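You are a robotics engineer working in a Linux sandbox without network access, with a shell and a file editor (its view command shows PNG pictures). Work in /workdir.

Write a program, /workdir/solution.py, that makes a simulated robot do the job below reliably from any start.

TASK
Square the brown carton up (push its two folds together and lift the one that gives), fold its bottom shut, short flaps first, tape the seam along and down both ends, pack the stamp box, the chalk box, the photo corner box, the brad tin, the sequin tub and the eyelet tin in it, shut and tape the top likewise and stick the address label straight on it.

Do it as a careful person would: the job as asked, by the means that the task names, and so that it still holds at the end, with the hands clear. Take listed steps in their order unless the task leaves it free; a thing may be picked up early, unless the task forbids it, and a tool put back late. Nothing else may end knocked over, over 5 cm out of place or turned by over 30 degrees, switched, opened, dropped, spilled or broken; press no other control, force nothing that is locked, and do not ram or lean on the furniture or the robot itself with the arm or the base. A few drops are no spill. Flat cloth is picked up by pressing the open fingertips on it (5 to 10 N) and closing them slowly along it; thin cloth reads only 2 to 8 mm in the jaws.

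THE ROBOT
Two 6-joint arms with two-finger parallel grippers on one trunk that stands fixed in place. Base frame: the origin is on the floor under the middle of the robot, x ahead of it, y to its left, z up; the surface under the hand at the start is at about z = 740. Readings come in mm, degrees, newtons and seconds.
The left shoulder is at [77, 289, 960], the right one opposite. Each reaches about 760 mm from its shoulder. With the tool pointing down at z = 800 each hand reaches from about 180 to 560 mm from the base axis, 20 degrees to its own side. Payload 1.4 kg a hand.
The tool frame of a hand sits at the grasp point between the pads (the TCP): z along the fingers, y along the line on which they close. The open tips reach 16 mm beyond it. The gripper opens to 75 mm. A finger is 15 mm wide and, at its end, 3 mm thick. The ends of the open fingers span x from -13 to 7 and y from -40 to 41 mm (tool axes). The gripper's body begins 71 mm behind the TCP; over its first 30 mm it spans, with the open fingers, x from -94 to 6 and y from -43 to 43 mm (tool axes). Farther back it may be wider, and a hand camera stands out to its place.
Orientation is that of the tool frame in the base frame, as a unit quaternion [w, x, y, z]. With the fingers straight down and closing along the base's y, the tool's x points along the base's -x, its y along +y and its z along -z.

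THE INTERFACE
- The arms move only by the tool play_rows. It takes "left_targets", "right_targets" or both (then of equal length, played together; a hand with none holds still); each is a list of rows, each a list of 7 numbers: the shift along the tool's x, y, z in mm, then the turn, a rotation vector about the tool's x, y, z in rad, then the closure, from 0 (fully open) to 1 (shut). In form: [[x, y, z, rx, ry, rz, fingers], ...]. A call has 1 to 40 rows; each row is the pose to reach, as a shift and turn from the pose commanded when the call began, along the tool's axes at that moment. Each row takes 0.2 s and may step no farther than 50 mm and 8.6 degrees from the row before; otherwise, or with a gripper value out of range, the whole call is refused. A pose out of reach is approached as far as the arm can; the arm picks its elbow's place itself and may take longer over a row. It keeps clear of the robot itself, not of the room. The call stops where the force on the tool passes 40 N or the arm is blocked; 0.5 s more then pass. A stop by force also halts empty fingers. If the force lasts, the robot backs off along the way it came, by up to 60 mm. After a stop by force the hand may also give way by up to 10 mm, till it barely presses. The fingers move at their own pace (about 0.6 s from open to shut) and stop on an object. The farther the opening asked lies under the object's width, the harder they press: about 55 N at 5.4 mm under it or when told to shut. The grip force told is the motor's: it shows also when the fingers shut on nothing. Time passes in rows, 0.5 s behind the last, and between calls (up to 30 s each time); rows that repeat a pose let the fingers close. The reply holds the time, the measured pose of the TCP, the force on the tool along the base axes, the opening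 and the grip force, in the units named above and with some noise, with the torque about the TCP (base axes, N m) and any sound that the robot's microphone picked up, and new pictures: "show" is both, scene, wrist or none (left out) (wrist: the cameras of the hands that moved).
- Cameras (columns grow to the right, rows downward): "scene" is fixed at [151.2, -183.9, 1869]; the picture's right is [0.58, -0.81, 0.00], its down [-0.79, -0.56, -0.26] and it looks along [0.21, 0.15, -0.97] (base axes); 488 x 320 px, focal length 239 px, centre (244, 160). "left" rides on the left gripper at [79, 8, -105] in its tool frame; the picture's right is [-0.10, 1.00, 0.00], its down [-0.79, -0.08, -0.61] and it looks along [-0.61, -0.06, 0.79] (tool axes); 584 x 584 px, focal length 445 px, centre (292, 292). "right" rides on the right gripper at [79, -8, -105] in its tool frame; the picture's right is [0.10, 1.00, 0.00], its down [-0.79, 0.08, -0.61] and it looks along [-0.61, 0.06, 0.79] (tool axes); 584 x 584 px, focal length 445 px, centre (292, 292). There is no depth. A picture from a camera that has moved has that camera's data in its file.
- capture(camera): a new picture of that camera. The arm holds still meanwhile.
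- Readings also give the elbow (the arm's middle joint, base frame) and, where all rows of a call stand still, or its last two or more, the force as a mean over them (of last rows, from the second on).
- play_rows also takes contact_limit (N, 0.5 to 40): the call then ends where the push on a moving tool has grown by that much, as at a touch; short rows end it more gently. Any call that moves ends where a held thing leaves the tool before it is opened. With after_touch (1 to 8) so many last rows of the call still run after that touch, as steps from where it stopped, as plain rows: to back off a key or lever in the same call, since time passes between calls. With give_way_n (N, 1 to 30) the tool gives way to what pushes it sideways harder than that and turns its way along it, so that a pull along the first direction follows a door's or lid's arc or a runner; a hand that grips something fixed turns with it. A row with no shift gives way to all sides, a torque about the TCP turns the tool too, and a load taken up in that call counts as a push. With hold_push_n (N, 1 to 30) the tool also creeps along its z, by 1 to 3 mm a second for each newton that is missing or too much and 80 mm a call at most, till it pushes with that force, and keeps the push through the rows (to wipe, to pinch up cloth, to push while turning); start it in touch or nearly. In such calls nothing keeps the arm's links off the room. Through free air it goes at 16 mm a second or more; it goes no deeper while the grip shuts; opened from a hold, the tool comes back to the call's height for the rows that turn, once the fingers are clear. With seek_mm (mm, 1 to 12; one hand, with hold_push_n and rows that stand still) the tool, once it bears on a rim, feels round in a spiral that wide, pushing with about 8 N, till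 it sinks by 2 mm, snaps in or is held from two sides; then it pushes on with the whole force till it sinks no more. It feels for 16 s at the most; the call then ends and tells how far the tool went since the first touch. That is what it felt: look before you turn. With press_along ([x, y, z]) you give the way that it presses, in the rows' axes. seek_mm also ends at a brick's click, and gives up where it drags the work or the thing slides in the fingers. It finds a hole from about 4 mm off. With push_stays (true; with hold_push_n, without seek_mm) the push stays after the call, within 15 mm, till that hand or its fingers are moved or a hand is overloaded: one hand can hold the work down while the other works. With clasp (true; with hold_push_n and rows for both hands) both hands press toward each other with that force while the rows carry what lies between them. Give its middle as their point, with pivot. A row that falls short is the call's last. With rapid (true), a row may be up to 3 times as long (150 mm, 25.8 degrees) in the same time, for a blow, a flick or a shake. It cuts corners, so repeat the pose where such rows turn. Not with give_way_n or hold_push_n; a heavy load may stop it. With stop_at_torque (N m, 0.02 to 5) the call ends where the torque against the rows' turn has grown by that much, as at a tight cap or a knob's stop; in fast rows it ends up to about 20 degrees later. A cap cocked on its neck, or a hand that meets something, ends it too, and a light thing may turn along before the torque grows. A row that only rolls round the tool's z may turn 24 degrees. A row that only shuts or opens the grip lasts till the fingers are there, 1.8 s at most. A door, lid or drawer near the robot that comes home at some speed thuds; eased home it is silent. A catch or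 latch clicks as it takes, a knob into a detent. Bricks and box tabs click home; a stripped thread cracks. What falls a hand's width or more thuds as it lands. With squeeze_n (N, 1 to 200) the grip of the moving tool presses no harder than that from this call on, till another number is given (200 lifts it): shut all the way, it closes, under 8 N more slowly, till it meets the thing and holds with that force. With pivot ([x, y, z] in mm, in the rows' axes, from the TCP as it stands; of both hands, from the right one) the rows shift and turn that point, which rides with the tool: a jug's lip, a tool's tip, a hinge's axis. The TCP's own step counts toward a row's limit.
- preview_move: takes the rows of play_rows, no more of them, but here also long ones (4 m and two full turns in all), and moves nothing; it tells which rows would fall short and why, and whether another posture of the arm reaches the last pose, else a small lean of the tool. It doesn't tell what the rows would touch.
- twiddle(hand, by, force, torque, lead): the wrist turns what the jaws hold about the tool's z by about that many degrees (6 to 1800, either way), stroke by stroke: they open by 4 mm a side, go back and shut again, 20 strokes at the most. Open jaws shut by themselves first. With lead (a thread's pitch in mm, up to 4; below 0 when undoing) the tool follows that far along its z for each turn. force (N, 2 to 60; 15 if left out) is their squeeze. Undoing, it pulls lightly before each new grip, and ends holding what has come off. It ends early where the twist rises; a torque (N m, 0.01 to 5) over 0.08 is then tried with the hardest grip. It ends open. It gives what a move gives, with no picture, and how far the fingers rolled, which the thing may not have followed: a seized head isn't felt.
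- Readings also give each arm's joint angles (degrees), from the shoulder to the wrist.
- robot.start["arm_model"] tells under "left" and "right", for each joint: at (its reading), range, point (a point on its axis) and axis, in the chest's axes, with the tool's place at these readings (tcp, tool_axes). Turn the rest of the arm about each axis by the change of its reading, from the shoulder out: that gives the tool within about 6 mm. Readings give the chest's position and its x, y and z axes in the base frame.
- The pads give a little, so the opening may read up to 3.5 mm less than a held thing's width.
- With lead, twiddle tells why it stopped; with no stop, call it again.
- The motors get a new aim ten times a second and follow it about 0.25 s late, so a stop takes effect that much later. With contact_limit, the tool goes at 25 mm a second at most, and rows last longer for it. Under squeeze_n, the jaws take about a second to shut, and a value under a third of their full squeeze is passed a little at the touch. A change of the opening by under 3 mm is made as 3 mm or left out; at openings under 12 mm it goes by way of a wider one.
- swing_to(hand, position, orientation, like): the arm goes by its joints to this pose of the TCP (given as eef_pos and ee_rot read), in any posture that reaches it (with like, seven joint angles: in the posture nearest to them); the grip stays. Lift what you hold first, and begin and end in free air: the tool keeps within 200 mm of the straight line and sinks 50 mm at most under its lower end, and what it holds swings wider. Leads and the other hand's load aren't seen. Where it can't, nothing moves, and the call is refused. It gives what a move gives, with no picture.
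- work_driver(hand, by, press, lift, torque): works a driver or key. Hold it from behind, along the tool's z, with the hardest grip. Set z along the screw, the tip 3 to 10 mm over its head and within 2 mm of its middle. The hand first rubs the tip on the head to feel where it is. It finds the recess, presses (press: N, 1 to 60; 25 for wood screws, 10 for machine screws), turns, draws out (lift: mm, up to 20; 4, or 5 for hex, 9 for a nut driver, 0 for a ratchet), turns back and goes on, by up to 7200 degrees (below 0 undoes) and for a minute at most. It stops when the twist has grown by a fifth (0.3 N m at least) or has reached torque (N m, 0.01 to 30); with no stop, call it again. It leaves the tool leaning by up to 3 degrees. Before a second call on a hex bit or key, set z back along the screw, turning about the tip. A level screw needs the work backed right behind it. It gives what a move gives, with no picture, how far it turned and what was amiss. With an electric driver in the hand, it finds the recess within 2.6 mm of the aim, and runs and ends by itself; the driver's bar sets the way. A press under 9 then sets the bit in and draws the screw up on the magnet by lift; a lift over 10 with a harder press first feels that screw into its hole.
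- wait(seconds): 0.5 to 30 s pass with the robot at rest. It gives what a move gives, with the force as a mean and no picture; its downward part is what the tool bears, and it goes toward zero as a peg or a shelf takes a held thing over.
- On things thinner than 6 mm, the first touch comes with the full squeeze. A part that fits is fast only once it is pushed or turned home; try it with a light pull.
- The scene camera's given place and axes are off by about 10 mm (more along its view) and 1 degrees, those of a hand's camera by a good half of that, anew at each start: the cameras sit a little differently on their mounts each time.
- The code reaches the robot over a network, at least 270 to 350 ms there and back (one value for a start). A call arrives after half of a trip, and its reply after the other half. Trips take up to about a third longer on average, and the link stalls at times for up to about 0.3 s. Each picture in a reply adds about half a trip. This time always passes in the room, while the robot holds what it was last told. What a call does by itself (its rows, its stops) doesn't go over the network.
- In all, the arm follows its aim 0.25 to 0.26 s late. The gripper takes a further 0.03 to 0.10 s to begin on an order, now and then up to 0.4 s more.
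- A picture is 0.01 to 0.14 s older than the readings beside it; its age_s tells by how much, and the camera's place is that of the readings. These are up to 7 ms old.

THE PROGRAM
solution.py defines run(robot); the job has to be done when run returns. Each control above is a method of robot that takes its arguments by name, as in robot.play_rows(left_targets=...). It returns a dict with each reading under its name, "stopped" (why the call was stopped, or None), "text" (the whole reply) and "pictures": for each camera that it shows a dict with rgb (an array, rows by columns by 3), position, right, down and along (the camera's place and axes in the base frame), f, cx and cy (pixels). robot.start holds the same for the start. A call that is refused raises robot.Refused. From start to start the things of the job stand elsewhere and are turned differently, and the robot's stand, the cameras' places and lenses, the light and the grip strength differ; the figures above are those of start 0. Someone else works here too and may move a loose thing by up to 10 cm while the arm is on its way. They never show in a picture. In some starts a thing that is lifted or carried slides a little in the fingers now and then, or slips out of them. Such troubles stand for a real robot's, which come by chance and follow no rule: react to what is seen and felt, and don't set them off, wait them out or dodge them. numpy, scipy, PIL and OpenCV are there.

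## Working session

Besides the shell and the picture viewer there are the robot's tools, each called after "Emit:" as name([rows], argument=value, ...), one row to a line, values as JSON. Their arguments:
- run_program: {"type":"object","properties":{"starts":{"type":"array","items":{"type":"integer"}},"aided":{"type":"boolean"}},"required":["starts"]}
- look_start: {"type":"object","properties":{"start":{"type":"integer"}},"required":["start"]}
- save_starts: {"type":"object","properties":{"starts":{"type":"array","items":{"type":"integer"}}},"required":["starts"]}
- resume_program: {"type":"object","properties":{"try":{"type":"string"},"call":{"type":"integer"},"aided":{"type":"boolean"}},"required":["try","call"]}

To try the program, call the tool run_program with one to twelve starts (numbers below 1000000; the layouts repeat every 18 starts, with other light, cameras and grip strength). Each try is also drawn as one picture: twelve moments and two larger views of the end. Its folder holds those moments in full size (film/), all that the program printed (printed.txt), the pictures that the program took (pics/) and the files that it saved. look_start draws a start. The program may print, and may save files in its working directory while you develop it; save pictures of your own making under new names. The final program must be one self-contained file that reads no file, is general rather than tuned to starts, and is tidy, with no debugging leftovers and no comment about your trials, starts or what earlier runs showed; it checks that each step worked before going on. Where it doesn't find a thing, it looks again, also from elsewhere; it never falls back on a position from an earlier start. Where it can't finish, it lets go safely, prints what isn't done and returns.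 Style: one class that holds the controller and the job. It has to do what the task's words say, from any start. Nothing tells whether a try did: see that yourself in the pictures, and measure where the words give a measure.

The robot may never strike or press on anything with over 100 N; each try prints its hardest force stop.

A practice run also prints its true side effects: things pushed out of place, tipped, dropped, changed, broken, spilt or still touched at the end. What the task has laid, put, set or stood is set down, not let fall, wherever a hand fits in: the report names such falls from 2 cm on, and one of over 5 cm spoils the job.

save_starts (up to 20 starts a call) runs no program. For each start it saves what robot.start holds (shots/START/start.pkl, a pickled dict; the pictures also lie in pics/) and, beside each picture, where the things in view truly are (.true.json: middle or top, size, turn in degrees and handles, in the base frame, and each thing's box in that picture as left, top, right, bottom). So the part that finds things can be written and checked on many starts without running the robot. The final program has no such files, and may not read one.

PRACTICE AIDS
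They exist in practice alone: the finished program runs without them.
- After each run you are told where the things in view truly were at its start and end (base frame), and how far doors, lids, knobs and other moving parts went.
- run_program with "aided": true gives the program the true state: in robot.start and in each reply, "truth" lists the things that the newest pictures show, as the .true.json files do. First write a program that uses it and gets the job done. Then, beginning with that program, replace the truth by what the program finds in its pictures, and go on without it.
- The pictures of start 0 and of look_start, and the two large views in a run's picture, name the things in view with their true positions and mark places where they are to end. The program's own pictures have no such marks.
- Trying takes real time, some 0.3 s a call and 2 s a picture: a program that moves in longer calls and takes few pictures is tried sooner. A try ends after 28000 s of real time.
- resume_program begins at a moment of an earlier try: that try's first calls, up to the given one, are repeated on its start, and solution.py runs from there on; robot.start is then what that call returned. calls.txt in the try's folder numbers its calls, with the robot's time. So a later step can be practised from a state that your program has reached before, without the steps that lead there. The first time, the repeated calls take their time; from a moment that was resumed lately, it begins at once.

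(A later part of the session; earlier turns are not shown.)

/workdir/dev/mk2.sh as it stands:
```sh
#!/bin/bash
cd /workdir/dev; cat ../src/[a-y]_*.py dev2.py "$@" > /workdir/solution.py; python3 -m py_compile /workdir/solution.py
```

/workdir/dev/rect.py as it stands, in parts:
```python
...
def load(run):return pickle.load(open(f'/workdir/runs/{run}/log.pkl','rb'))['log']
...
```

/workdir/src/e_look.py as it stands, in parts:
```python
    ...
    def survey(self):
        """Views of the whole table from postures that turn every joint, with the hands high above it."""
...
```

Emit:
run_program(starts=[0,4,5,2], aided=true)

```text
start 0: the program ran to its end; ended at 155 s after 61 calls; force stops 0; side effects: swap stamps is still touched; picture: runs/104_start0/film.png
truly, at the start (base frame, mm): stamp box middle [253.0, -226.0, 755.0], turned -111.0 degrees; brown carton inside top [291.0, 99.0, 825.0], turned -78.0 degrees; chalk box middle [398.0, -221.0, 751.0], turned -35.0 degrees; photo corner box middle [530.0, -193.0, 758.0], turned -120.0 degrees; brad tin middle [317.0, -395.0, 752.0], turned 94.0 degrees; sequin tub middle [615.0, -235.0, 759.0], turned 104.0 degrees; eyelet tin middle [593.0, 504.0, 755.0], turned -25.0 degrees; address label middle [485.0, -379.0, 815.0], turned -60.0 degrees; brown carton back bottom flap middle [280.0, -67.0, 753.0], turned to 0.0 degrees (shut 90.0, open 0.0); brown carton back wall middle [369.0, -47.0, 753.0], turned to 178.0 degrees (shut 90.0, open 0.0); brown carton left wall middle [329.0, 138.0, 750.0], turned to 2.0 degrees (shut 90.0, open 0.0); brown carton left bottom flap middle [243.0, 119.0, 750.0], turned to 0.0 degrees (shut 90.0, open 0.0); brown carton front bottom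 flap middle [246.0, 89.0, 743.0], turned to 0.0 degrees (shut 90.0, open 0.0); brown carton left top flap middle [414.0, 157.0, 750.0], turned to 0.0 degrees (shut 90.0, open 0.0); brown carton front top flap middle [424.0, 128.0, 743.0], turned to 0.0 degrees (shut 90.0, open 0.0); brown carton back top flap middle [458.0, -28.0, 753.0], turned to 0.0 degrees (shut 90.0, open 0.0)
truly, at the end (base frame, mm): brown carton middle [335.0, 109.0, 743.0], turned -78.0 degrees; stamp box middle [260.0, -276.0, 829.0], turned -169.0 degrees; brown carton inside top [291.0, 99.0, 825.0], turned -78.0 degrees; chalk box middle [398.0, -221.0, 751.0], turned -35.0 degrees; photo corner box middle [530.0, -193.0, 758.0], turned -120.0 degrees; brad tin middle [317.0, -395.0, 752.0], turned 94.0 degrees; sequin tub middle [615.0, -235.0, 759.0], turned 104.0 degrees; eyelet tin middle [593.0, 504.0, 755.0], turned -25.0 degrees; address label middle [485.0, -379.0, 815.0], turned -60.0 degrees; brown carton right bottom flap middle [290.0, -96.0, 746.0], turned to -0.0 degrees (shut 90.0, open 0.0); brown carton back bottom flap middle [280.0, -67.0, 753.0], turned to 0.0 degrees (shut 90.0, open 0.0); brown carton left bottom flap middle [243.0, 119.0, 750.0], turned to 0.0 degrees (shut 90.0, open 0.0); brown carton front bottom flap middle [246.0, 89.0, 743.0], turned to 0.0 degrees (shut 90.0, open 0.0); brown carton back wall middle [369.0, -47.0, 753.0], turned to 178.0 degrees (shut 90.0, open 0.0); label feeder middle [507.0, -366.0, 777.0], turned -60.0 degrees; brown carton left wall middle [329.0, 138.0, 750.0], turned to 2.0 degrees (shut 90.0, open 0.0)
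truly, parts that move: brown carton back bottom flap turns from 90 (shut) to 0 (open) degrees: 0 at the start, 0 to 0 on the way, 0 at the end; brown carton back wall turns from 90 (shut) to 0 (open) degrees: 178 at the start, 178 to 178 on the way, 178 at the end; brown carton left wall turns from 90 (shut) to 0 (open) degrees: 2 at the start, 2 to 2 on the way, 2 at the end; brown carton left bottom flap turns from 90 (shut) to 0 (open) degrees: 0 at the start, 0 to 0 on the way, 0 at the end; brown carton front bottom flap turns from 90 (shut) to 0 (open) degrees: 0 at the start, 0 to 0 on the way, 0 at the end; brown carton left top flap turns from 90 (shut) to 0 (open) degrees: 0 at the start, 0 to 0 on the way, 0 at the end; brown carton front top flap turns from 90 (shut) to 0 (open) degrees: 0 at the start, 0 to 0 on the way, 0 at the end; brown carton back top flap turns from 90 (shut) to 0 (open) degrees: 0 at the start, 0 to 0 on the way, 0 at the end
find_things 0-33
park_gun 33-45
  TEXT 53 right hand out of reach, approached as far as the arm can: row 13 (row 13: the arm would meet the robot's body; short by 2.0 mm and 6.0 degrees)
In clear_away, a move was stopped (a pose was out of reach).
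  [61] box [349.  33. -77.   2.] [0. 0. 0. 0.] q0.99 err[-3.8  1.6  0. ] 0.6 W2/178 B0/-0/0/0 T-/-/-/-
clear_away['stamp box'] 45-61
Traceback (most recent call last):
  File "solution.py", line 1474, in run
  File "solution.py", line 1512, in experiment
  File "solution.py", line 1497, in attempt
  File "solution.py", line 1417, in attempt
  File "solution.py", line 1196, in clear_away
KeyError: 'stamp box'

start 4: the program ran to its end; ended at 247 s after 111 calls; force stops 0; side effects: none; picture: runs/104_start4/film.png
truly, at the start (base frame, mm): brown carton middle [431.0, 120.0, 743.0], turned -91.0 degrees; stamp box middle [368.0, -372.0, 755.0], turned -114.0 degrees; brown carton inside top [386.0, 121.0, 825.0], turned -91.0 degrees; chalk box middle [536.0, -197.0, 751.0], turned -91.0 degrees; photo corner box middle [649.0, 14.0, 758.0], turned -108.0 degrees; brad tin middle [497.0, -379.0, 752.0], turned -57.0 degrees; sequin tub middle [464.0, -174.0, 759.0], turned 63.0 degrees; eyelet tin middle [569.0, 547.0, 755.0], turned 162.0 degrees; address label middle [600.0, -330.0, 815.0], turned -92.0 degrees; brown carton back bottom flap middle [335.0, -37.0, 753.0], turned to 0.0 degrees (shut 90.0, open 0.0); brown carton back wall middle [427.0, -40.0, 753.0], turned to 178.0 degrees (shut 90.0, open 0.0); brown carton left bottom flap middle [344.0, 153.0, 750.0], turned to 0.0 degrees (shut 90.0, open 0.0); brown carton front bottom flap middle [339.0, 123.0, 743.0], turned to 0.0 degrees (shut 90.0, open 0.0); brown carton left wall middle [431.0, 150.0, 750.0], turned to 2.0 degrees (shut 90.0, open 0.0); brown carton back top flap middle [518.0, -42.0, 753.0], turned to 0.0 degrees (shut 90.0, open 0.0); brown carton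 left top flap middle [519.0, 148.0, 750.0], turned to 0.0 degrees (shut 90.0, open 0.0)
truly, at the end (base frame, mm): brown carton middle [431.0, 120.0, 743.0], turned -91.0 degrees; stamp box middle [368.0, -372.0, 755.0], turned -114.0 degrees; brown carton inside top [386.0, 121.0, 825.0], turned -91.0 degrees; chalk box middle [536.0, -197.0, 751.0], turned -91.0 degrees; photo corner box middle [649.0, 14.0, 758.0], turned -108.0 degrees; brad tin middle [497.0, -379.0, 752.0], turned -57.0 degrees; sequin tub middle [464.0, -174.0, 759.0], turned 63.0 degrees; eyelet tin middle [569.0, 547.0, 755.0], turned 162.0 degrees; address label middle [600.0, -330.0, 815.0], turned -92.0 degrees; brown carton left bottom flap middle [344.0, 153.0, 750.0], turned to 0.0 degrees (shut 90.0, open 0.0); brown carton front bottom flap middle [339.0, 123.0, 743.0], turned to 0.0 degrees (shut 90.0, open 0.0); brown carton left wall middle [431.0, 150.0, 750.0], turned to 2.0 degrees (shut 90.0, open 0.0); brown carton back bottom flap middle [335.0, -37.0, 753.0], turned to 0.0 degrees (shut 90.0, open 0.0); brown carton left top flap middle [519.0, 148.0, 750.0], turned to 0.0 degrees (shut 90.0, open 0.0); brown carton front top flap middle [522.0, 118.0, 743.0], turned to 0.0 degrees (shut 90.0, open 0.0); brown carton back wall middle [427.0, -40.0, 753.0], turned to 178.0 degrees (shut 90.0, open 0.0)
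truly, parts that move: brown carton back bottom flap turns from 90 (shut) to 0 (open) degrees: 0 at the start, 0 to 0 on the way, 0 at the end; brown carton back wall turns from 90 (shut) to 0 (open) degrees: 178 at the start, 178 to 178 on the way, 178 at the end; brown carton left bottom flap turns from 90 (shut) to 0 (open) degrees: 0 at the start, 0 to 0 on the way, 0 at the end; brown carton front bottom flap turns from 90 (shut) to 0 (open) degrees: 0 at the start, 0 to 0 on the way, 0 at the end; brown carton left wall turns from 90 (shut) to 0 (open) degrees: 2 at the start, 2 to 2 on the way, 2 at the end; brown carton back top flap turns from 90 (shut) to 0 (open) degrees: 0 at the start, 0 to 0 on the way, 0 at the end; brown carton left top flap turns from 90 (shut) to 0 (open) degrees: 0 at the start, 0 to 0 on the way, 0 at the end; brown carton right wall turns from 90 (shut) to 0 (open) degrees: 2 at the start, 2 to 2 on the way, 2 at the end
In find_things, the views of the mat do not agree.
find_things 0-71
In park_gun, the left hand cannot reach [622. 428. 831.].
  [85] box [426.  37. -91.   1.] [0. 0. 0. 0.] q0.98 err[-3.  -2.9  0. ] -0.3 W2/178 B0/-0/0/0 T0/-/-/-
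In park_gun, the left hand cannot reach [622. 428. 831.].
  [95] box [426.  38. -92.   2.] [0. 0. 0. 0.] q0.99 err[-2.5 -2.   0. ] -0.7 W2/178 B0/-/0/0 T0/-0/-/-
In park_gun, the left hand cannot reach [622. 428. 831.].
  [105] box [426.  38. -92.   2.] [0. 0. 0. 0.] q0.99 err[-2.8 -1.9  0. ] -0.7 W2/178 B0/-/0/0 T0/-0/-/-
In park_gun, the left hand cannot reach [622. 428. 831.].
park_gun 71-111
Traceback (most recent call last):
  File "solution.py", line 1474, in run
  File "solution.py", line 1511, in experiment
  File "solution.py", line 1497, in attempt
  File "solution.py", line 1421, in attempt
<run_path>.Trouble: park_gun has failed

start 5: the program ran to its end; ended at 194 s after 85 calls; force stops 0; side effects: none; picture: runs/104_start5/film.png
truly, at the start (base frame, mm): stamp box middle [375.0, -326.0, 755.0], turned 76.0 degrees; brown carton inside top [342.0, 30.0, 825.0], turned -101.0 degrees; chalk box middle [336.0, -433.0, 751.0], turned -77.0 degrees; photo corner box middle [589.0, 1.0, 758.0], turned -76.0 degrees; brad tin middle [458.0, -380.0, 752.0], turned -150.0 degrees; sequin tub middle [598.0, -255.0, 760.0], turned 132.0 degrees; eyelet tin middle [671.0, 257.0, 755.0], turned 134.0 degrees; address label middle [618.0, -450.0, 815.0], turned -94.0 degrees; red tape gun middle [421.0, 232.0, 769.0], turned 1.0 degrees; brown carton left bottom flap middle [306.0, 68.0, 750.0], turned to 0.0 degrees (shut 90.0, open 0.0); brown carton right wall middle [349.0, -165.0, 746.0], turned to 2.0 degrees (shut 90.0, open 0.0); brown carton left wall middle [391.0, 51.0, 750.0], turned to 2.0 degrees (shut 90.0, open 0.0); brown carton front bottom flap middle [296.0, 39.0, 743.0], turned to 0.0 degrees (shut 90.0,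 open 0.0); brown carton back bottom flap middle [265.0, -118.0, 753.0], turned to 0.0 degrees (shut 90.0, open 0.0); brown carton right top flap middle [435.0, -182.0, 746.0], turned to -0.0 degrees (shut 90.0, open 0.0); brown carton back wall middle [355.0, -135.0, 753.0], turned to 178.0 degrees (shut 90.0, open 0.0)
truly, at the end (base frame, mm): brown carton middle [386.0, 22.0, 743.0], turned -101.0 degrees; stamp box middle [375.0, -326.0, 755.0], turned 76.0 degrees; brown carton inside top [342.0, 30.0, 825.0], turned -101.0 degrees; chalk box middle [336.0, -433.0, 751.0], turned -77.0 degrees; photo corner box middle [589.0, 1.0, 758.0], turned -76.0 degrees; brad tin middle [458.0, -380.0, 752.0], turned -150.0 degrees; sequin tub middle [598.0, -255.0, 760.0], turned 132.0 degrees; eyelet tin middle [671.0, 257.0, 755.0], turned 134.0 degrees; address label middle [618.0, -450.0, 815.0], turned -94.0 degrees; brown carton back bottom flap middle [265.0, -118.0, 753.0], turned to 0.0 degrees (shut 90.0, open 0.0); brown carton back wall middle [355.0, -135.0, 753.0], turned to 178.0 degrees (shut 90.0, open 0.0); brown carton right wall middle [349.0, -165.0, 746.0], turned to 2.0 degrees (shut 90.0, open 0.0); red tape gun middle [335.0, 532.0, 769.0], turned 100.0 degrees; brown carton right top flap middle [435.0, -182.0, 746.0], turned to -0.0 degrees (shut 90.0, open 0.0); brown carton back top flap middle [444.0, -153.0, 753.0], turned to 0.0 degrees (shut 90.0, open 0.0); brown carton front bottom flap middle [296.0, 39.0, 743.0], turned to 0.0 degrees (shut 90.0, open 0.0)
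truly, parts that move: brown carton left bottom flap turns from 90 (shut) to 0 (open) degrees: 0 at the start, 0 to 0 on the way, 0 at the end; brown carton right wall turns from 90 (shut) to 0 (open) degrees: 2 at the start, 2 to 2 on the way, 2 at the end; brown carton left wall turns from 90 (shut) to 0 (open) degrees: 2 at the start, 2 to 2 on the way, 2 at the end; brown carton front bottom flap turns from 90 (shut) to 0 (open) degrees: 0 at the start, 0 to 0 on the way, 0 at the end; brown carton back bottom flap turns from 90 (shut) to 0 (open) degrees: 0 at the start, 0 to 0 on the way, 0 at the end; brown carton right top flap turns from 90 (shut) to 0 (open) degrees: -0 at the start, -0 to -0 on the way, -0 at the end; brown carton back wall turns from 90 (shut) to 0 (open) degrees: 178 at the start, 178 to 178 on the way, 178 at the end; brown carton back top flap turns from 90 (shut) to 0 (open) degrees: 0 at the start, 0 to 0 on the way, 0 at the end
find_things 0-33
park_gun 33-49
In clear_away, the photo corner box is out of reach.
  [59] box [ 370.  -55. -102.    3.] [0. 0. 0. 0.] q0.99 err[0.3 0.9 0. ] -0.5 W2/178 B0/-0/0/0 T-/-0/-/-
In clear_away, the photo corner box is out of reach.
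  [69] box [ 370.  -56. -101.    2.] [0. 0. 0. 0.] q0.99 err[-0.3  0.9  0. ] -0.1 W2/178 B0/-/0/0 T-/-0/-/-
In clear_away, the photo corner box is out of reach.
  [79] box [ 370.  -54. -101.    3.] [0. 0. 0. 0.] q0.99 err[-0.8  2.3  0. ] -0.3 W2/178 B0/-/0/0 T-/-0/-/-
In clear_away, the photo corner box is out of reach.
clear_away['photo corner box'] 49-85
Traceback (most recent call last):
  File "solution.py", line 1474, in run
  File "solution.py", line 1512, in experiment
  File "solution.py", line 1497, in attempt
  File "solution.py", line 1421, in attempt
<run_path>.Trouble: clear_away has failed

start 2: the program ran to its end; ended at 329 s after 115 calls; force stops 0; side effects: none; picture: runs/104_start2/film.png
truly, at the start (base frame, mm): brown carton middle [313.0, 27.0, 743.0], turned -100.0 degrees; brown carton inside top [269.0, 35.0, 825.0], turned -100.0 degrees; chalk box middle [492.0, -150.0, 752.0], turned 15.0 degrees; photo corner box middle [266.0, -284.0, 757.0], turned -134.0 degrees; brad tin middle [214.0, -496.0, 752.0], turned 18.0 degrees; sequin tub middle [471.0, -332.0, 759.0], turned 52.0 degrees; eyelet tin middle [498.0, 423.0, 755.0], turned -52.0 degrees; address label middle [412.0, -466.0, 815.0], turned -69.0 degrees; brown carton left wall middle [318.0, 57.0, 750.0], turned to 2.0 degrees (shut 90.0, open 0.0); brown carton left bottom flap middle [232.0, 73.0, 750.0], turned to 0.0 degrees (shut 90.0, open 0.0); brown carton front bottom flap middle [223.0, 44.0, 743.0], turned to 0.0 degrees (shut 90.0, open 0.0); brown carton left top flap middle [404.0, 41.0, 750.0], turned to 0.0 degrees (shut 90.0, open 0.0); brown carton front top flap middle [403.0, 11.0, 743.0], turned to 0.0 degrees (shut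 90.0, open 0.0); brown carton back wall middle [284.0, -130.0, 753.0], turned to 178.0 degrees (shut 90.0, open 0.0); brown carton back bottom flap middle [194.0, -114.0, 753.0], turned to 0.0 degrees (shut 90.0, open 0.0); brown carton right wall middle [279.0, -160.0, 746.0], turned to 2.0 degrees (shut 90.0, open 0.0)
truly, at the end (base frame, mm): brown carton middle [307.0, 7.0, 873.0], turned -92.0 degrees; stamp box middle [204.0, -378.0, 755.0], turned -36.0 degrees; brown carton inside top [388.0, 4.0, 918.0], turned -92.0 degrees; chalk box middle [359.0, -331.0, 751.0], turned -1.0 degrees; photo corner box middle [562.0, -333.0, 757.0], turned -150.0 degrees; brad tin middle [214.0, -496.0, 752.0], turned 18.0 degrees; sequin tub middle [471.0, -332.0, 759.0], turned 52.0 degrees; eyelet tin middle [498.0, 423.0, 755.0], turned -52.0 degrees; address label middle [412.0, -466.0, 815.0], turned -69.0 degrees; brown carton front bottom flap middle [307.0, 7.0, 964.0], turned to 0.1 degrees (shut 90.0, open 0.0); brown carton left bottom flap middle [393.0, 120.0, 960.0], turned to 0.0 degrees (shut 90.0, open 0.0); brown carton right bottom flap middle [384.0, -103.0, 960.0], turned to -0.0 degrees (shut 90.0, open 0.0); brown carton right wall middle [385.0, -103.0, 873.0], turned to 93.1 degrees (shut 90.0, open 0.0); brown carton left wall middle [393.0, 120.0, 873.0], turned to 93.1 degrees (shut 90.0, open 0.0); brown carton back bottom flap middle [470.0, 10.0, 964.0], turned to 0.0 degrees (shut 90.0, open 0.0); brown carton back wall middle [470.0, 10.0, 873.0], turned to 86.9 degrees (shut 90.0, open 0.0)
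truly, parts that move: brown carton left wall turns from 90 (shut) to 0 (open) degrees: 2 at the start, 2 to 135 on the way, 93.1 at the end; brown carton left bottom flap turns from 90 (shut) to 0 (open) degrees: 0 at the start, 0 to 0 on the way, 0 at the end; brown carton front bottom flap turns from 90 (shut) to 0 (open) degrees: 0 at the start, 0 to 0.1 on the way, 0.1 at the end; brown carton left top flap turns from 90 (shut) to 0 (open) degrees: 0 at the start, 0 to 2.3 on the way, 1.2 at the end; brown carton front top flap turns from 90 (shut) to 0 (open) degrees: 0 at the start, 0 to 0.1 on the way, 0.1 at the end; brown carton back wall turns from 90 (shut) to 0 (open) degrees: 178 at the start, 45 to 178 on the way, 86.9 at the end; brown carton back bottom flap turns from 90 (shut) to 0 (open) degrees: 0 at the start, 0 to 0 on the way, 0 at the end; brown carton right wall turns from 90 (shut) to 0 (open) degrees: 2 at the start, 2 to 135 on the way, 93.1 at the end
find_things 0-33
park_gun 33-44
clear_away['chalk box'] 44-57
clear_away['photo corner box'] 57-67
  [76] box [390.  50. -93.   2.] [0. 0. 0. 0.] q1.00 err[-1.7 -0.4  0. ] -0.2 W2/178 B0/-0/0/0 T0/-0/-/0
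  [88] box [393.  62. -94.  25.] [0. 0. 0. 0.] q0.99 err[-2.5 -0.4  0. ] -0.2 W24/156 B0/-0/0/0 T0/-/-/0
  [103] box [389.  14. -95.  89.] [0. 0. 0. 0.] q0.98 err[-1.6 -0.5  0. ] -0.2 W88/92 B0/-0/-/0 T-/-0/-/0
square_up 67-103
  [115] box [387.   8. -91.  93.] [0. 0. 0. 0.] q0.95 err[-1.7 -1.6 -1. ] 0.7 W93/87 B0/-0/0/0 T-/-0/-/-
turn_over 103-115
```

```bash
cd /workdir; cat truth_tab.py; ls shots; python3 - <<'E'
import pickle
T=pickle.load(open('dev/allT.pkl','rb'))
print(type(T), list(T)[:40] if isinstance(T,dict) else len(T))
k=list(T)[0];print(T[k] if not isinstance(T[k],dict) else list(T[k].items())[:3])
E
```

```text
import json,pickle,numpy as np
for s in range(18):
    T={}
    for c in ['scene','left','right']:
        for t in json.load(open(f'shots/{s}/pics/000_{c}.true.json'))['things']:
            T.setdefault(t['name'],t)
    d=pickle.load(open(f'shots/{s}/start.pkl','rb'))
    print('== start',s, 'L',d['left_eef_pos'],'R',d['right_eef_pos'],'chest',d['chest position'], 'shoulder',d['arm_model']['left']['point'][0])
    out=[]
    for n,t in T.items():
        if 'brown carton' in n and 'inside' not in n and n not in ('brown carton back wall','brown carton left wall'): continue
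        p=t.get('centre',t.get('top'))
        out.append(f"{n.replace('brown carton','bc')}:{[int(x) for x in p]} y{t.get('yaw',t.get('axis'))}"+(f" sz{t['size']}" if (s<2 or 'inside' in n) and 'size' in t else ''))
    print('  ','; '.join(out))
0
1
10
11
12
13
14
15
16
17
2
3
4
5
6
7
8
9
<class 'dict'> [0, 1, 2, 3, 4, 5, 6, 7, 8, 9, 10, 11, 12, 13, 14, 15, 16, 17]
[('stamp box', {'name': 'stamp box', 'centre': [253.0, -226.0, 755.0], 'size': [78.0, 46.0, 30.0], 'yaw': -111.0, 'tilt': 0, 'foot_top_z': [740.0, 770.0]}), ('brown carton inside', {'name': 'brown carton inside', 'top': [291.0, 99.0, 825.0], 'size': [208.0, 148.0], 'yaw': -78.0}), ('chalk box', {'name': 'chalk box', 'centre': [398.0, -221.0, 751.0], 'size': [72.0, 50.0, 22.0], 'yaw': -35.0, 'tilt': 0, 'foot_top_z': [740.0, 762.0]})]
```

```bash
cd /workdir; python3 - <<'E'
import pickle
T=pickle.load(open('dev/allT.pkl','rb'))
for s,t in T.items():
    f=lambda n:(lambda p:f"{p[0]:.0f},{p[1]:.0f},{t[n]['yaw']:.0f}")(t[n].get('centre',t[n].get('top'))) if n in t else '?'
    print(s,' | '.join(n[:5]+' '+f(n) for n in('brown carton inside','red tape gun','address label','stamp box','chalk box','photo corner box','brad tin','sequin tub','eyelet tin')), [n for n in t if not n.startswith('brown') and n not in('red tape gun','address label','stamp box','chalk box','photo corner box','brad tin','sequin tub','eyelet tin')])
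E
grep -n "gun" runs/104_start4/printed.txt | head -3; ls runs/104_start4
```

```text
0 brown 291,99,-78 | red t ? | addre 485,-379,-60 | stamp 253,-226,-111 | chalk 398,-221,-35 | photo 530,-193,-120 | brad  317,-395,94 | sequi 615,-235,104 | eyele 593,504,-25 []
1 brown 280,70,-90 | red t ? | addre 445,-408,-90 | stamp 219,-313,95 | chalk 358,-280,-110 | photo 498,-302,98 | brad  348,-384,-78 | sequi 362,-471,23 | eyele 542,438,54 ['label feeder']
2 brown 269,35,-100 | red t ? | addre 412,-466,-69 | stamp ? | chalk 492,-150,15 | photo 266,-284,-134 | brad  214,-496,18 | sequi 471,-332,52 | eyele 498,423,-52 []
3 brown 250,106,-80 | red t ? | addre 489,-401,-88 | stamp 389,-346,-177 | chalk 588,-211,-75 | photo 292,-281,-161 | brad  242,-440,110 | sequi 332,-457,123 | eyele 638,382,112 []
4 brown 386,121,-91 | red t ? | addre 600,-330,-92 | stamp 368,-372,-114 | chalk 536,-197,-91 | photo 649,14,-108 | brad  497,-379,-57 | sequi 464,-174,63 | eyele 569,547,162 []
5 brown 342,30,-101 | red t 421,232,1 | addre 618,-450,-94 | stamp 375,-326,76 | chalk 336,-433,-77 | photo 589,1,-76 | brad  458,-380,-150 | sequi 598,-255,132 | eyele 671,257,134 []
6 brown 366,109,-80 | red t ? | addre 597,-345,-79 | stamp 370,-229,179 | chalk 332,-416,-32 | photo 531,-206,-72 | brad  527,-468,127 | sequi 438,-360,22 | eyele 667,333,-106 []
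7 brown 424,126,-74 | red t ? | addre 647,-326,-109 | stamp 370,-193,-103 | chalk 536,-210,43 | photo 683,-207,166 | brad  350,-332,-103 | sequi 492,-299,-82 | eyele 712,353,77 []
8 brown 457,100,-106 | red t ? | addre 709,-276,-106 | stamp 333,-220,-19 | chalk 406,-310,7 | photo 498,-488,-173 | brad  406,-416,-1 | sequi 533,-311,54 | eyele 691,493,92 []
9 brown 310,31,-52 | red t ? | addre 553,-318,-107 | stamp 277,-289,-93 | chalk 353,-326,-87 | photo 440,-252,46 | brad  441,-333,94 | sequi 425,-429,6 | eyele 541,438,102 []
10 brown 380,120,-90 | red t ? | addre 545,-358,-90 | stamp 292,-210,-115 | chalk 455,-221,52 | photo 447,-447,-46 | brad  598,-246,-57 | sequi 318,-399,-71 | eyele 584,459,-74 []
11 brown 401,47,-90 | red t ? | addre 486,-343,-85 | stamp 255,-267,-34 | chalk 400,-475,-94 | photo 284,-368,-89 | brad  267,-501,26 | sequi 385,-295,-32 | eyele 542,408,28 []
12 brown 491,105,-117 | red t ? | addre 653,-304,-78 | stamp 353,-275,127 | chalk 351,-366,-7 | photo 447,-244,-142 | brad  480,-356,-13 | sequi 553,-240,161 | eyele 670,567,40 []
13 brown 380,170,-90 | red t ? | addre 545,-308,-90 | stamp 331,-165,-69 | chalk 490,-179,-44 | photo 358,-383,-137 | brad  370,-288,91 | sequi 595,-206,71 | eyele 623,488,-158 []
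14 brown 446,130,-101 | red t ? | addre 610,-375,-91 | stamp 444,-289,-103 | chalk 474,-189,-35 | photo 580,-195,-158 | brad  ? | sequi 525,-338,179 | eyele 693,461,10 []
15 brown 429,29,-79 | red t ? | addre 685,-430,-74 | stamp 415,-396,-94 | chalk 637,-282,91 | photo 495,-282,-118 | brad  481,-530,-146 | sequi 560,-465,-102 | eyele 629,436,-117 []
16 brown 398,67,-98 | red t ? | addre 504,-451,-124 | stamp 303,-273,-13 | chalk 409,-263,91 | photo 631,-279,-57 | brad  383,-420,-87 | sequi 600,-182,-162 | eyele 598,393,-142 []
17 brown 280,70,-90 | red t ? | addre 445,-408,-90 | stamp 215,-266,18 | chalk 278,-507,-77 | photo 487,21,83 | brad  326,-375,-107 | sequi 413,-235,-68 | eyele 517,445,-70 []
3:In park_gun, the left hand cannot reach [622. 428. 831.].
5:In park_gun, the left hand cannot reach [622. 428. 831.].
7:In park_gun, the left hand cannot reach [622. 428. 831.].
calls.txt
film
film.png
log.pkl
pics
printed.txt
solution.py
states2.pkl
```

View /workdir/runs/104_start4/film.png

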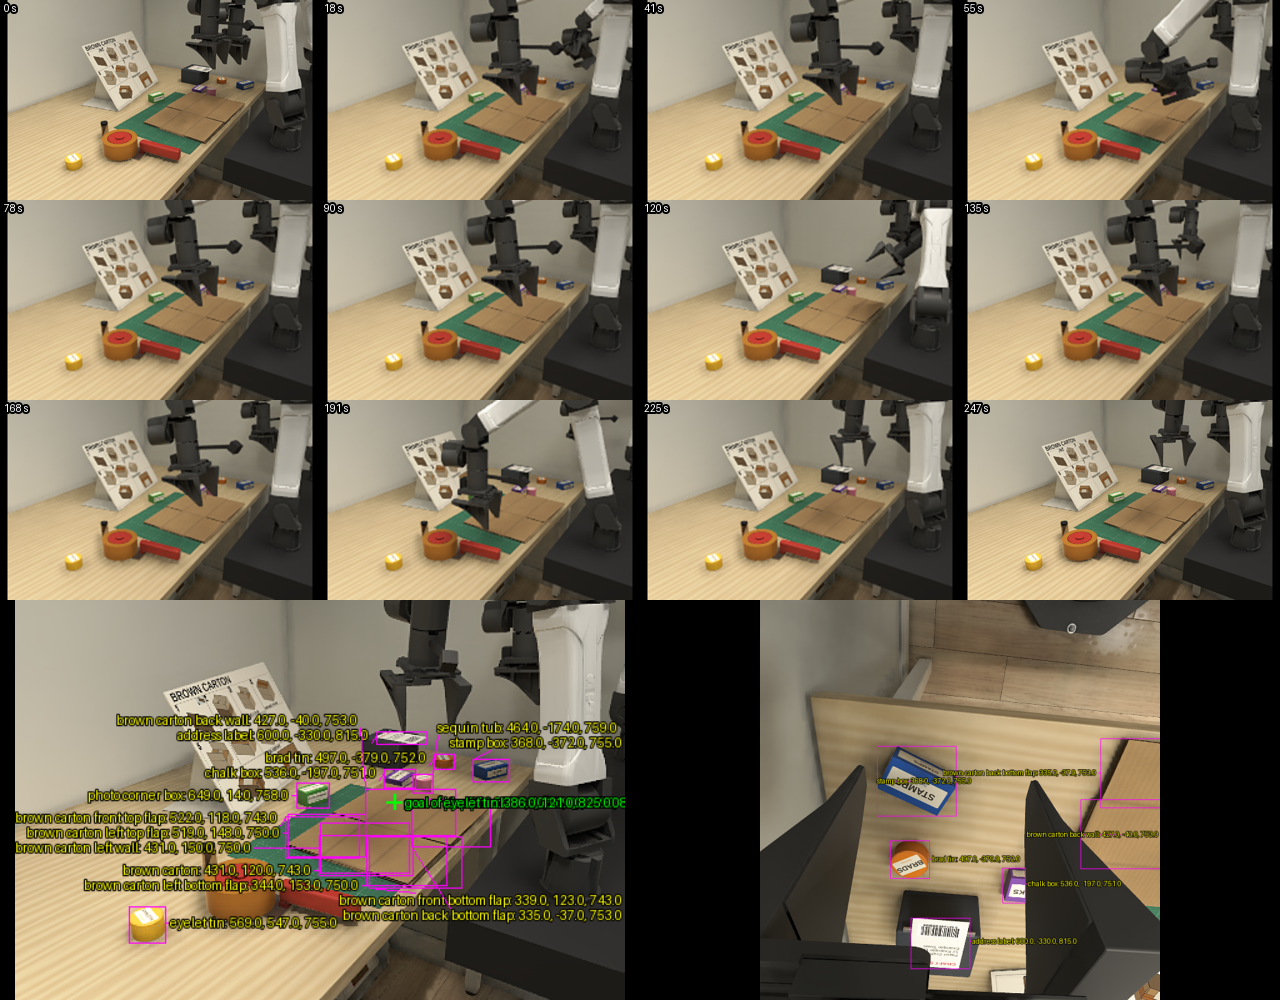

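```bash
cd /workdir/dev; cat > g4.py <<'E'
def experiment(j):
    j.survey()
E
./mk2.sh g4.py
```

```text
(no output)
```

Emit:
run_program(starts=[1,3,6,7,8,9,11,12,13,14,15,16], aided=true)

```text
start 1: the program ran to its end; ended at 80 s after 33 calls; force stops 0; side effects: none; picture: runs/105_start1/film.png
truly, at the start (base frame, mm): brown carton middle [325.0, 70.0, 743.0], turned -90.0 degrees; stamp box middle [219.0, -313.0, 755.0], turned 95.0 degrees; brown carton inside top [280.0, 70.0, 825.0], turned -90.0 degrees; chalk box middle [358.0, -280.0, 751.0], turned -110.0 degrees; photo corner box middle [498.0, -302.0, 757.0], turned 98.0 degrees; brad tin middle [348.0, -384.0, 752.0], turned -78.0 degrees; sequin tub middle [362.0, -471.0, 759.0], turned 23.0 degrees; eyelet tin middle [542.0, 438.0, 755.0], turned 54.0 degrees; address label middle [445.0, -408.0, 815.0], turned -90.0 degrees; brown carton front bottom flap middle [234.0, 70.0, 743.0], turned to 0.0 degrees (shut 90.0, open 0.0); brown carton left bottom flap middle [238.0, 100.0, 750.0], turned to 0.0 degrees (shut 90.0, open 0.0); brown carton left wall middle [325.0, 100.0, 750.0], turned to 2.0 degrees (shut 90.0, open 0.0); brown carton back bottom flap middle [234.0, -90.0, 753.0], turned to 0.0 degrees (shut 90.0, open 0.0); brown carton back wall middle [325.0, -90.0, 753.0], turned to 178.0 degrees (shut 90.0, open 0.0); label feeder middle [471.0, -408.0, 777.0], turned -90.0 degrees; brown carton left top flap middle [412.0, 100.0, 750.0], turned to 0.0 degrees (shut 90.0, open 0.0)
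truly, at the end (base frame, mm): brown carton middle [325.0, 70.0, 743.0], turned -90.0 degrees; stamp box middle [219.0, -313.0, 755.0], turned 95.0 degrees; brown carton inside top [280.0, 70.0, 825.0], turned -90.0 degrees; chalk box middle [358.0, -280.0, 751.0], turned -110.0 degrees; photo corner box middle [498.0, -302.0, 757.0], turned 98.0 degrees; brad tin middle [348.0, -384.0, 752.0], turned -78.0 degrees; sequin tub middle [362.0, -471.0, 759.0], turned 23.0 degrees; eyelet tin middle [542.0, 438.0, 755.0], turned 54.0 degrees; address label middle [445.0, -408.0, 815.0], turned -90.0 degrees; red tape gun middle [349.0, 272.0, 769.0], turned 0.0 degrees; label feeder middle [471.0, -408.0, 777.0], turned -90.0 degrees; brown carton right bottom flap middle [238.0, -120.0, 746.0], turned to -0.0 degrees (shut 90.0, open 0.0); brown carton right wall middle [325.0, -120.0, 746.0], turned to 2.0 degrees (shut 90.0, open 0.0); brown carton left bottom flap middle [238.0, 100.0, 750.0], turned to 0.0 degrees (shut 90.0, open 0.0); brown carton back bottom flap middle [234.0, -90.0, 753.0], turned to 0.0 degrees (shut 90.0, open 0.0); brown carton left wall middle [325.0, 100.0, 750.0], turned to 2.0 degrees (shut 90.0, open 0.0)
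truly, parts that move: brown carton front bottom flap turns from 90 (shut) to 0 (open) degrees: 0 at the start, 0 to 0 on the way, 0 at the end; brown carton left bottom flap turns from 90 (shut) to 0 (open) degrees: 0 at the start, 0 to 0 on the way, 0 at the end; brown carton left wall turns from 90 (shut) to 0 (open) degrees: 2 at the start, 2 to 2 on the way, 2 at the end; brown carton back bottom flap turns from 90 (shut) to 0 (open) degrees: 0 at the start, 0 to 0 on the way, 0 at the end; brown carton back wall turns from 90 (shut) to 0 (open) degrees: 178 at the start, 178 to 178 on the way, 178 at the end; brown carton left top flap turns from 90 (shut) to 0 (open) degrees: 0 at the start, 0 to 0 on the way, 0 at the end; brown carton front top flap turns from 90 (shut) to 0 (open) degrees: 0 at the start, 0 to 0 on the way, 0 at the end; brown carton back top flap turns from 90 (shut) to 0 (open) degrees: 0 at the start, 0 to 0 on the way, 0 at the end

start 3: the program ran to its end; ended at 79 s after 33 calls; force stops 0; side effects: none; picture: runs/105_start3/film.png
truly, at the start (base frame, mm): brown carton middle [294.0, 114.0, 743.0], turned -80.0 degrees; stamp box middle [389.0, -346.0, 755.0], turned -177.0 degrees; brown carton inside top [250.0, 106.0, 825.0], turned -80.0 degrees; chalk box middle [588.0, -211.0, 751.0], turned -75.0 degrees; photo corner box middle [292.0, -281.0, 757.0], turned -161.0 degrees; brad tin middle [242.0, -440.0, 752.0], turned 110.0 degrees; sequin tub middle [332.0, -457.0, 759.0], turned 123.0 degrees; eyelet tin middle [638.0, 382.0, 755.0], turned 112.0 degrees; address label middle [489.0, -401.0, 815.0], turned -88.0 degrees; brown carton back wall middle [321.0, -44.0, 753.0], turned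 to 178.0 degrees (shut 90.0, open 0.0); brown carton back bottom flap middle [231.0, -59.0, 753.0], turned to 0.0 degrees (shut 90.0, open 0.0); brown carton front bottom flap middle [204.0, 98.0, 743.0], turned to 0.0 degrees (shut 90.0, open 0.0); brown carton left wall middle [289.0, 144.0, 750.0], turned to 2.0 degrees (shut 90.0, open 0.0); brown carton left bottom flap middle [203.0, 129.0, 750.0], turned to 0.0 degrees (shut 90.0, open 0.0); brown carton right wall middle [327.0, -74.0, 746.0], turned to 2.0 degrees (shut 90.0, open 0.0); brown carton back top flap middle [411.0, -28.0, 753.0], turned to 0.0 degrees (shut 90.0, open 0.0)
truly, at the end (base frame, mm): brown carton middle [294.0, 114.0, 743.0], turned -80.0 degrees; stamp box middle [389.0, -346.0, 755.0], turned -177.0 degrees; brown carton inside top [250.0, 106.0, 825.0], turned -80.0 degrees; chalk box middle [588.0, -211.0, 751.0], turned -75.0 degrees; photo corner box middle [292.0, -281.0, 757.0], turned -161.0 degrees; brad tin middle [242.0, -440.0, 752.0], turned 110.0 degrees; sequin tub middle [332.0, -457.0, 759.0], turned 123.0 degrees; eyelet tin middle [638.0, 382.0, 755.0], turned 112.0 degrees; address label middle [489.0, -401.0, 815.0], turned -88.0 degrees; red tape gun middle [391.0, 357.0, 769.0], turned 19.0 degrees; brown carton left wall middle [289.0, 144.0, 750.0], turned to 2.0 degrees (shut 90.0, open 0.0); brown carton left bottom flap middle [203.0, 129.0, 750.0], turned to 0.0 degrees (shut 90.0, open 0.0); brown carton left top flap middle [375.0, 158.0, 750.0], turned to 0.0 degrees (shut 90.0, open 0.0); label feeder middle [515.0, -400.0, 777.0], turned -88.0 degrees; brown carton front bottom flap middle [204.0, 98.0, 743.0], turned to 0.0 degrees (shut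 90.0, open 0.0); brown carton front top flap middle [384.0, 129.0, 743.0], turned to 0.0 degrees (shut 90.0, open 0.0)
truly, parts that move: brown carton back wall turns from 90 (shut) to 0 (open) degrees: 178 at the start, 178 to 178 on the way, 178 at the end; brown carton back bottom flap turns from 90 (shut) to 0 (open) degrees: 0 at the start, 0 to 0 on the way, 0 at the end; brown carton front bottom flap turns from 90 (shut) to 0 (open) degrees: 0 at the start, 0 to 0 on the way, 0 at the end; brown carton left wall turns from 90 (shut) to 0 (open) degrees: 2 at the start, 2 to 2 on the way, 2 at the end; brown carton left bottom flap turns from 90 (shut) to 0 (open) degrees: 0 at the start, 0 to 0 on the way, 0 at the end; brown carton right wall turns from 90 (shut) to 0 (open) degrees: 2 at the start, 2 to 2 on the way, 2 at the end; brown carton back top flap turns from 90 (shut) to 0 (open) degrees: 0 at the start, 0 to 0 on the way, 0 at the end; brown carton left top flap turns from 90 (shut) to 0 (open) degrees: 0 at the start, 0 to 0 on the way, 0 at the end

start 6: the program ran to its end; ended at 83 s after 33 calls; force stops 0; side effects: none; picture: runs/105_start6/film.png
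truly, at the start (base frame, mm): brown carton middle [410.0, 116.0, 743.0], turned -80.0 degrees; stamp box middle [370.0, -229.0, 755.0], turned 179.0 degrees; brown carton inside top [366.0, 109.0, 825.0], turned -80.0 degrees; chalk box middle [332.0, -416.0, 751.0], turned -32.0 degrees; photo corner box middle [531.0, -206.0, 758.0], turned -72.0 degrees; brad tin middle [527.0, -468.0, 752.0], turned 127.0 degrees; sequin tub middle [438.0, -360.0, 759.0], turned 22.0 degrees; eyelet tin middle [667.0, 333.0, 755.0], turned -106.0 degrees; address label middle [597.0, -345.0, 815.0], turned -79.0 degrees; brown carton left bottom flap middle [319.0, 131.0, 750.0], turned to 0.0 degrees (shut 90.0, open 0.0); brown carton front bottom flap middle [320.0, 100.0, 743.0], turned to 0.0 degrees (shut 90.0, open 0.0); brown carton right bottom flap middle [357.0, -86.0, 746.0], turned to -0.0 degrees (shut 90.0, open 0.0); brown carton left wall middle [405.0, 146.0, 750.0], turned to 2.0 degrees (shut 90.0, open 0.0); brown carton back bottom flap middle [348.0, -57.0, 753.0], turned to 0.0 degrees (shut 90.0, open 0.0); brown carton right wall middle [443.0, -71.0, 746.0], turned to 2.0 degrees (shut 90.0, open 0.0); brown carton back wall middle [438.0, -41.0, 753.0], turned to 178.0 degrees (shut 90.0, open 0.0)
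truly, at the end (base frame, mm): brown carton middle [410.0, 116.0, 743.0], turned -80.0 degrees; stamp box middle [370.0, -229.0, 755.0], turned 179.0 degrees; brown carton inside top [366.0, 109.0, 825.0], turned -80.0 degrees; chalk box middle [332.0, -416.0, 751.0], turned -32.0 degrees; photo corner box middle [531.0, -206.0, 758.0], turned -72.0 degrees; brad tin middle [527.0, -468.0, 752.0], turned 127.0 degrees; sequin tub middle [438.0, -360.0, 759.0], turned 22.0 degrees; eyelet tin middle [667.0, 333.0, 755.0], turned -106.0 degrees; address label middle [597.0, -345.0, 815.0], turned -79.0 degrees; red tape gun middle [425.0, 356.0, 769.0], turned -17.0 degrees; brown carton left bottom flap middle [319.0, 131.0, 750.0], turned to 0.0 degrees (shut 90.0, open 0.0); brown carton left wall middle [405.0, 146.0, 750.0], turned to 2.0 degrees (shut 90.0, open 0.0); brown carton front bottom flap middle [320.0, 100.0, 743.0], turned to 0.0 degrees (shut 90.0, open 0.0); brown carton right bottom flap middle [357.0, -86.0, 746.0], turned to -0.0 degrees (shut 90.0, open 0.0); brown carton back bottom flap middle [348.0, -57.0, 753.0], turned to 0.0 degrees (shut 90.0, open 0.0); brown carton left top flap middle [491.0, 161.0, 750.0], turned to 0.0 degrees (shut 90.0, open 0.0)
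truly, parts that move: brown carton left bottom flap turns from 90 (shut) to 0 (open) degrees: 0 at the start, 0 to 0 on the way, 0 at the end; brown carton front bottom flap turns from 90 (shut) to 0 (open) degrees: 0 at the start, 0 to 0 on the way, 0 at the end; brown carton right bottom flap turns from 90 (shut) to 0 (open) degrees: -0 at the start, -0 to -0 on the way, -0 at the end; brown carton left wall turns from 90 (shut) to 0 (open) degrees: 2 at the start, 2 to 2 on the way, 2 at the end; brown carton back bottom flap turns from 90 (shut) to 0 (open) degrees: 0 at the start, 0 to 0 on the way, 0 at the end; brown carton right wall turns from 90 (shut) to 0 (open) degrees: 2 at the start, 2 to 2 on the way, 2 at the end; brown carton back wall turns from 90 (shut) to 0 (open) degrees: 178 at the start, 178 to 178 on the way, 178 at the end; brown carton left top flap turns from 90 (shut) to 0 (open) degrees: 0 at the start, 0 to 0 on the way, 0 at the end

start 7: the program ran to its end; ended at 80 s after 33 calls; force stops 0; side effects: none; picture: runs/105_start7/film.png
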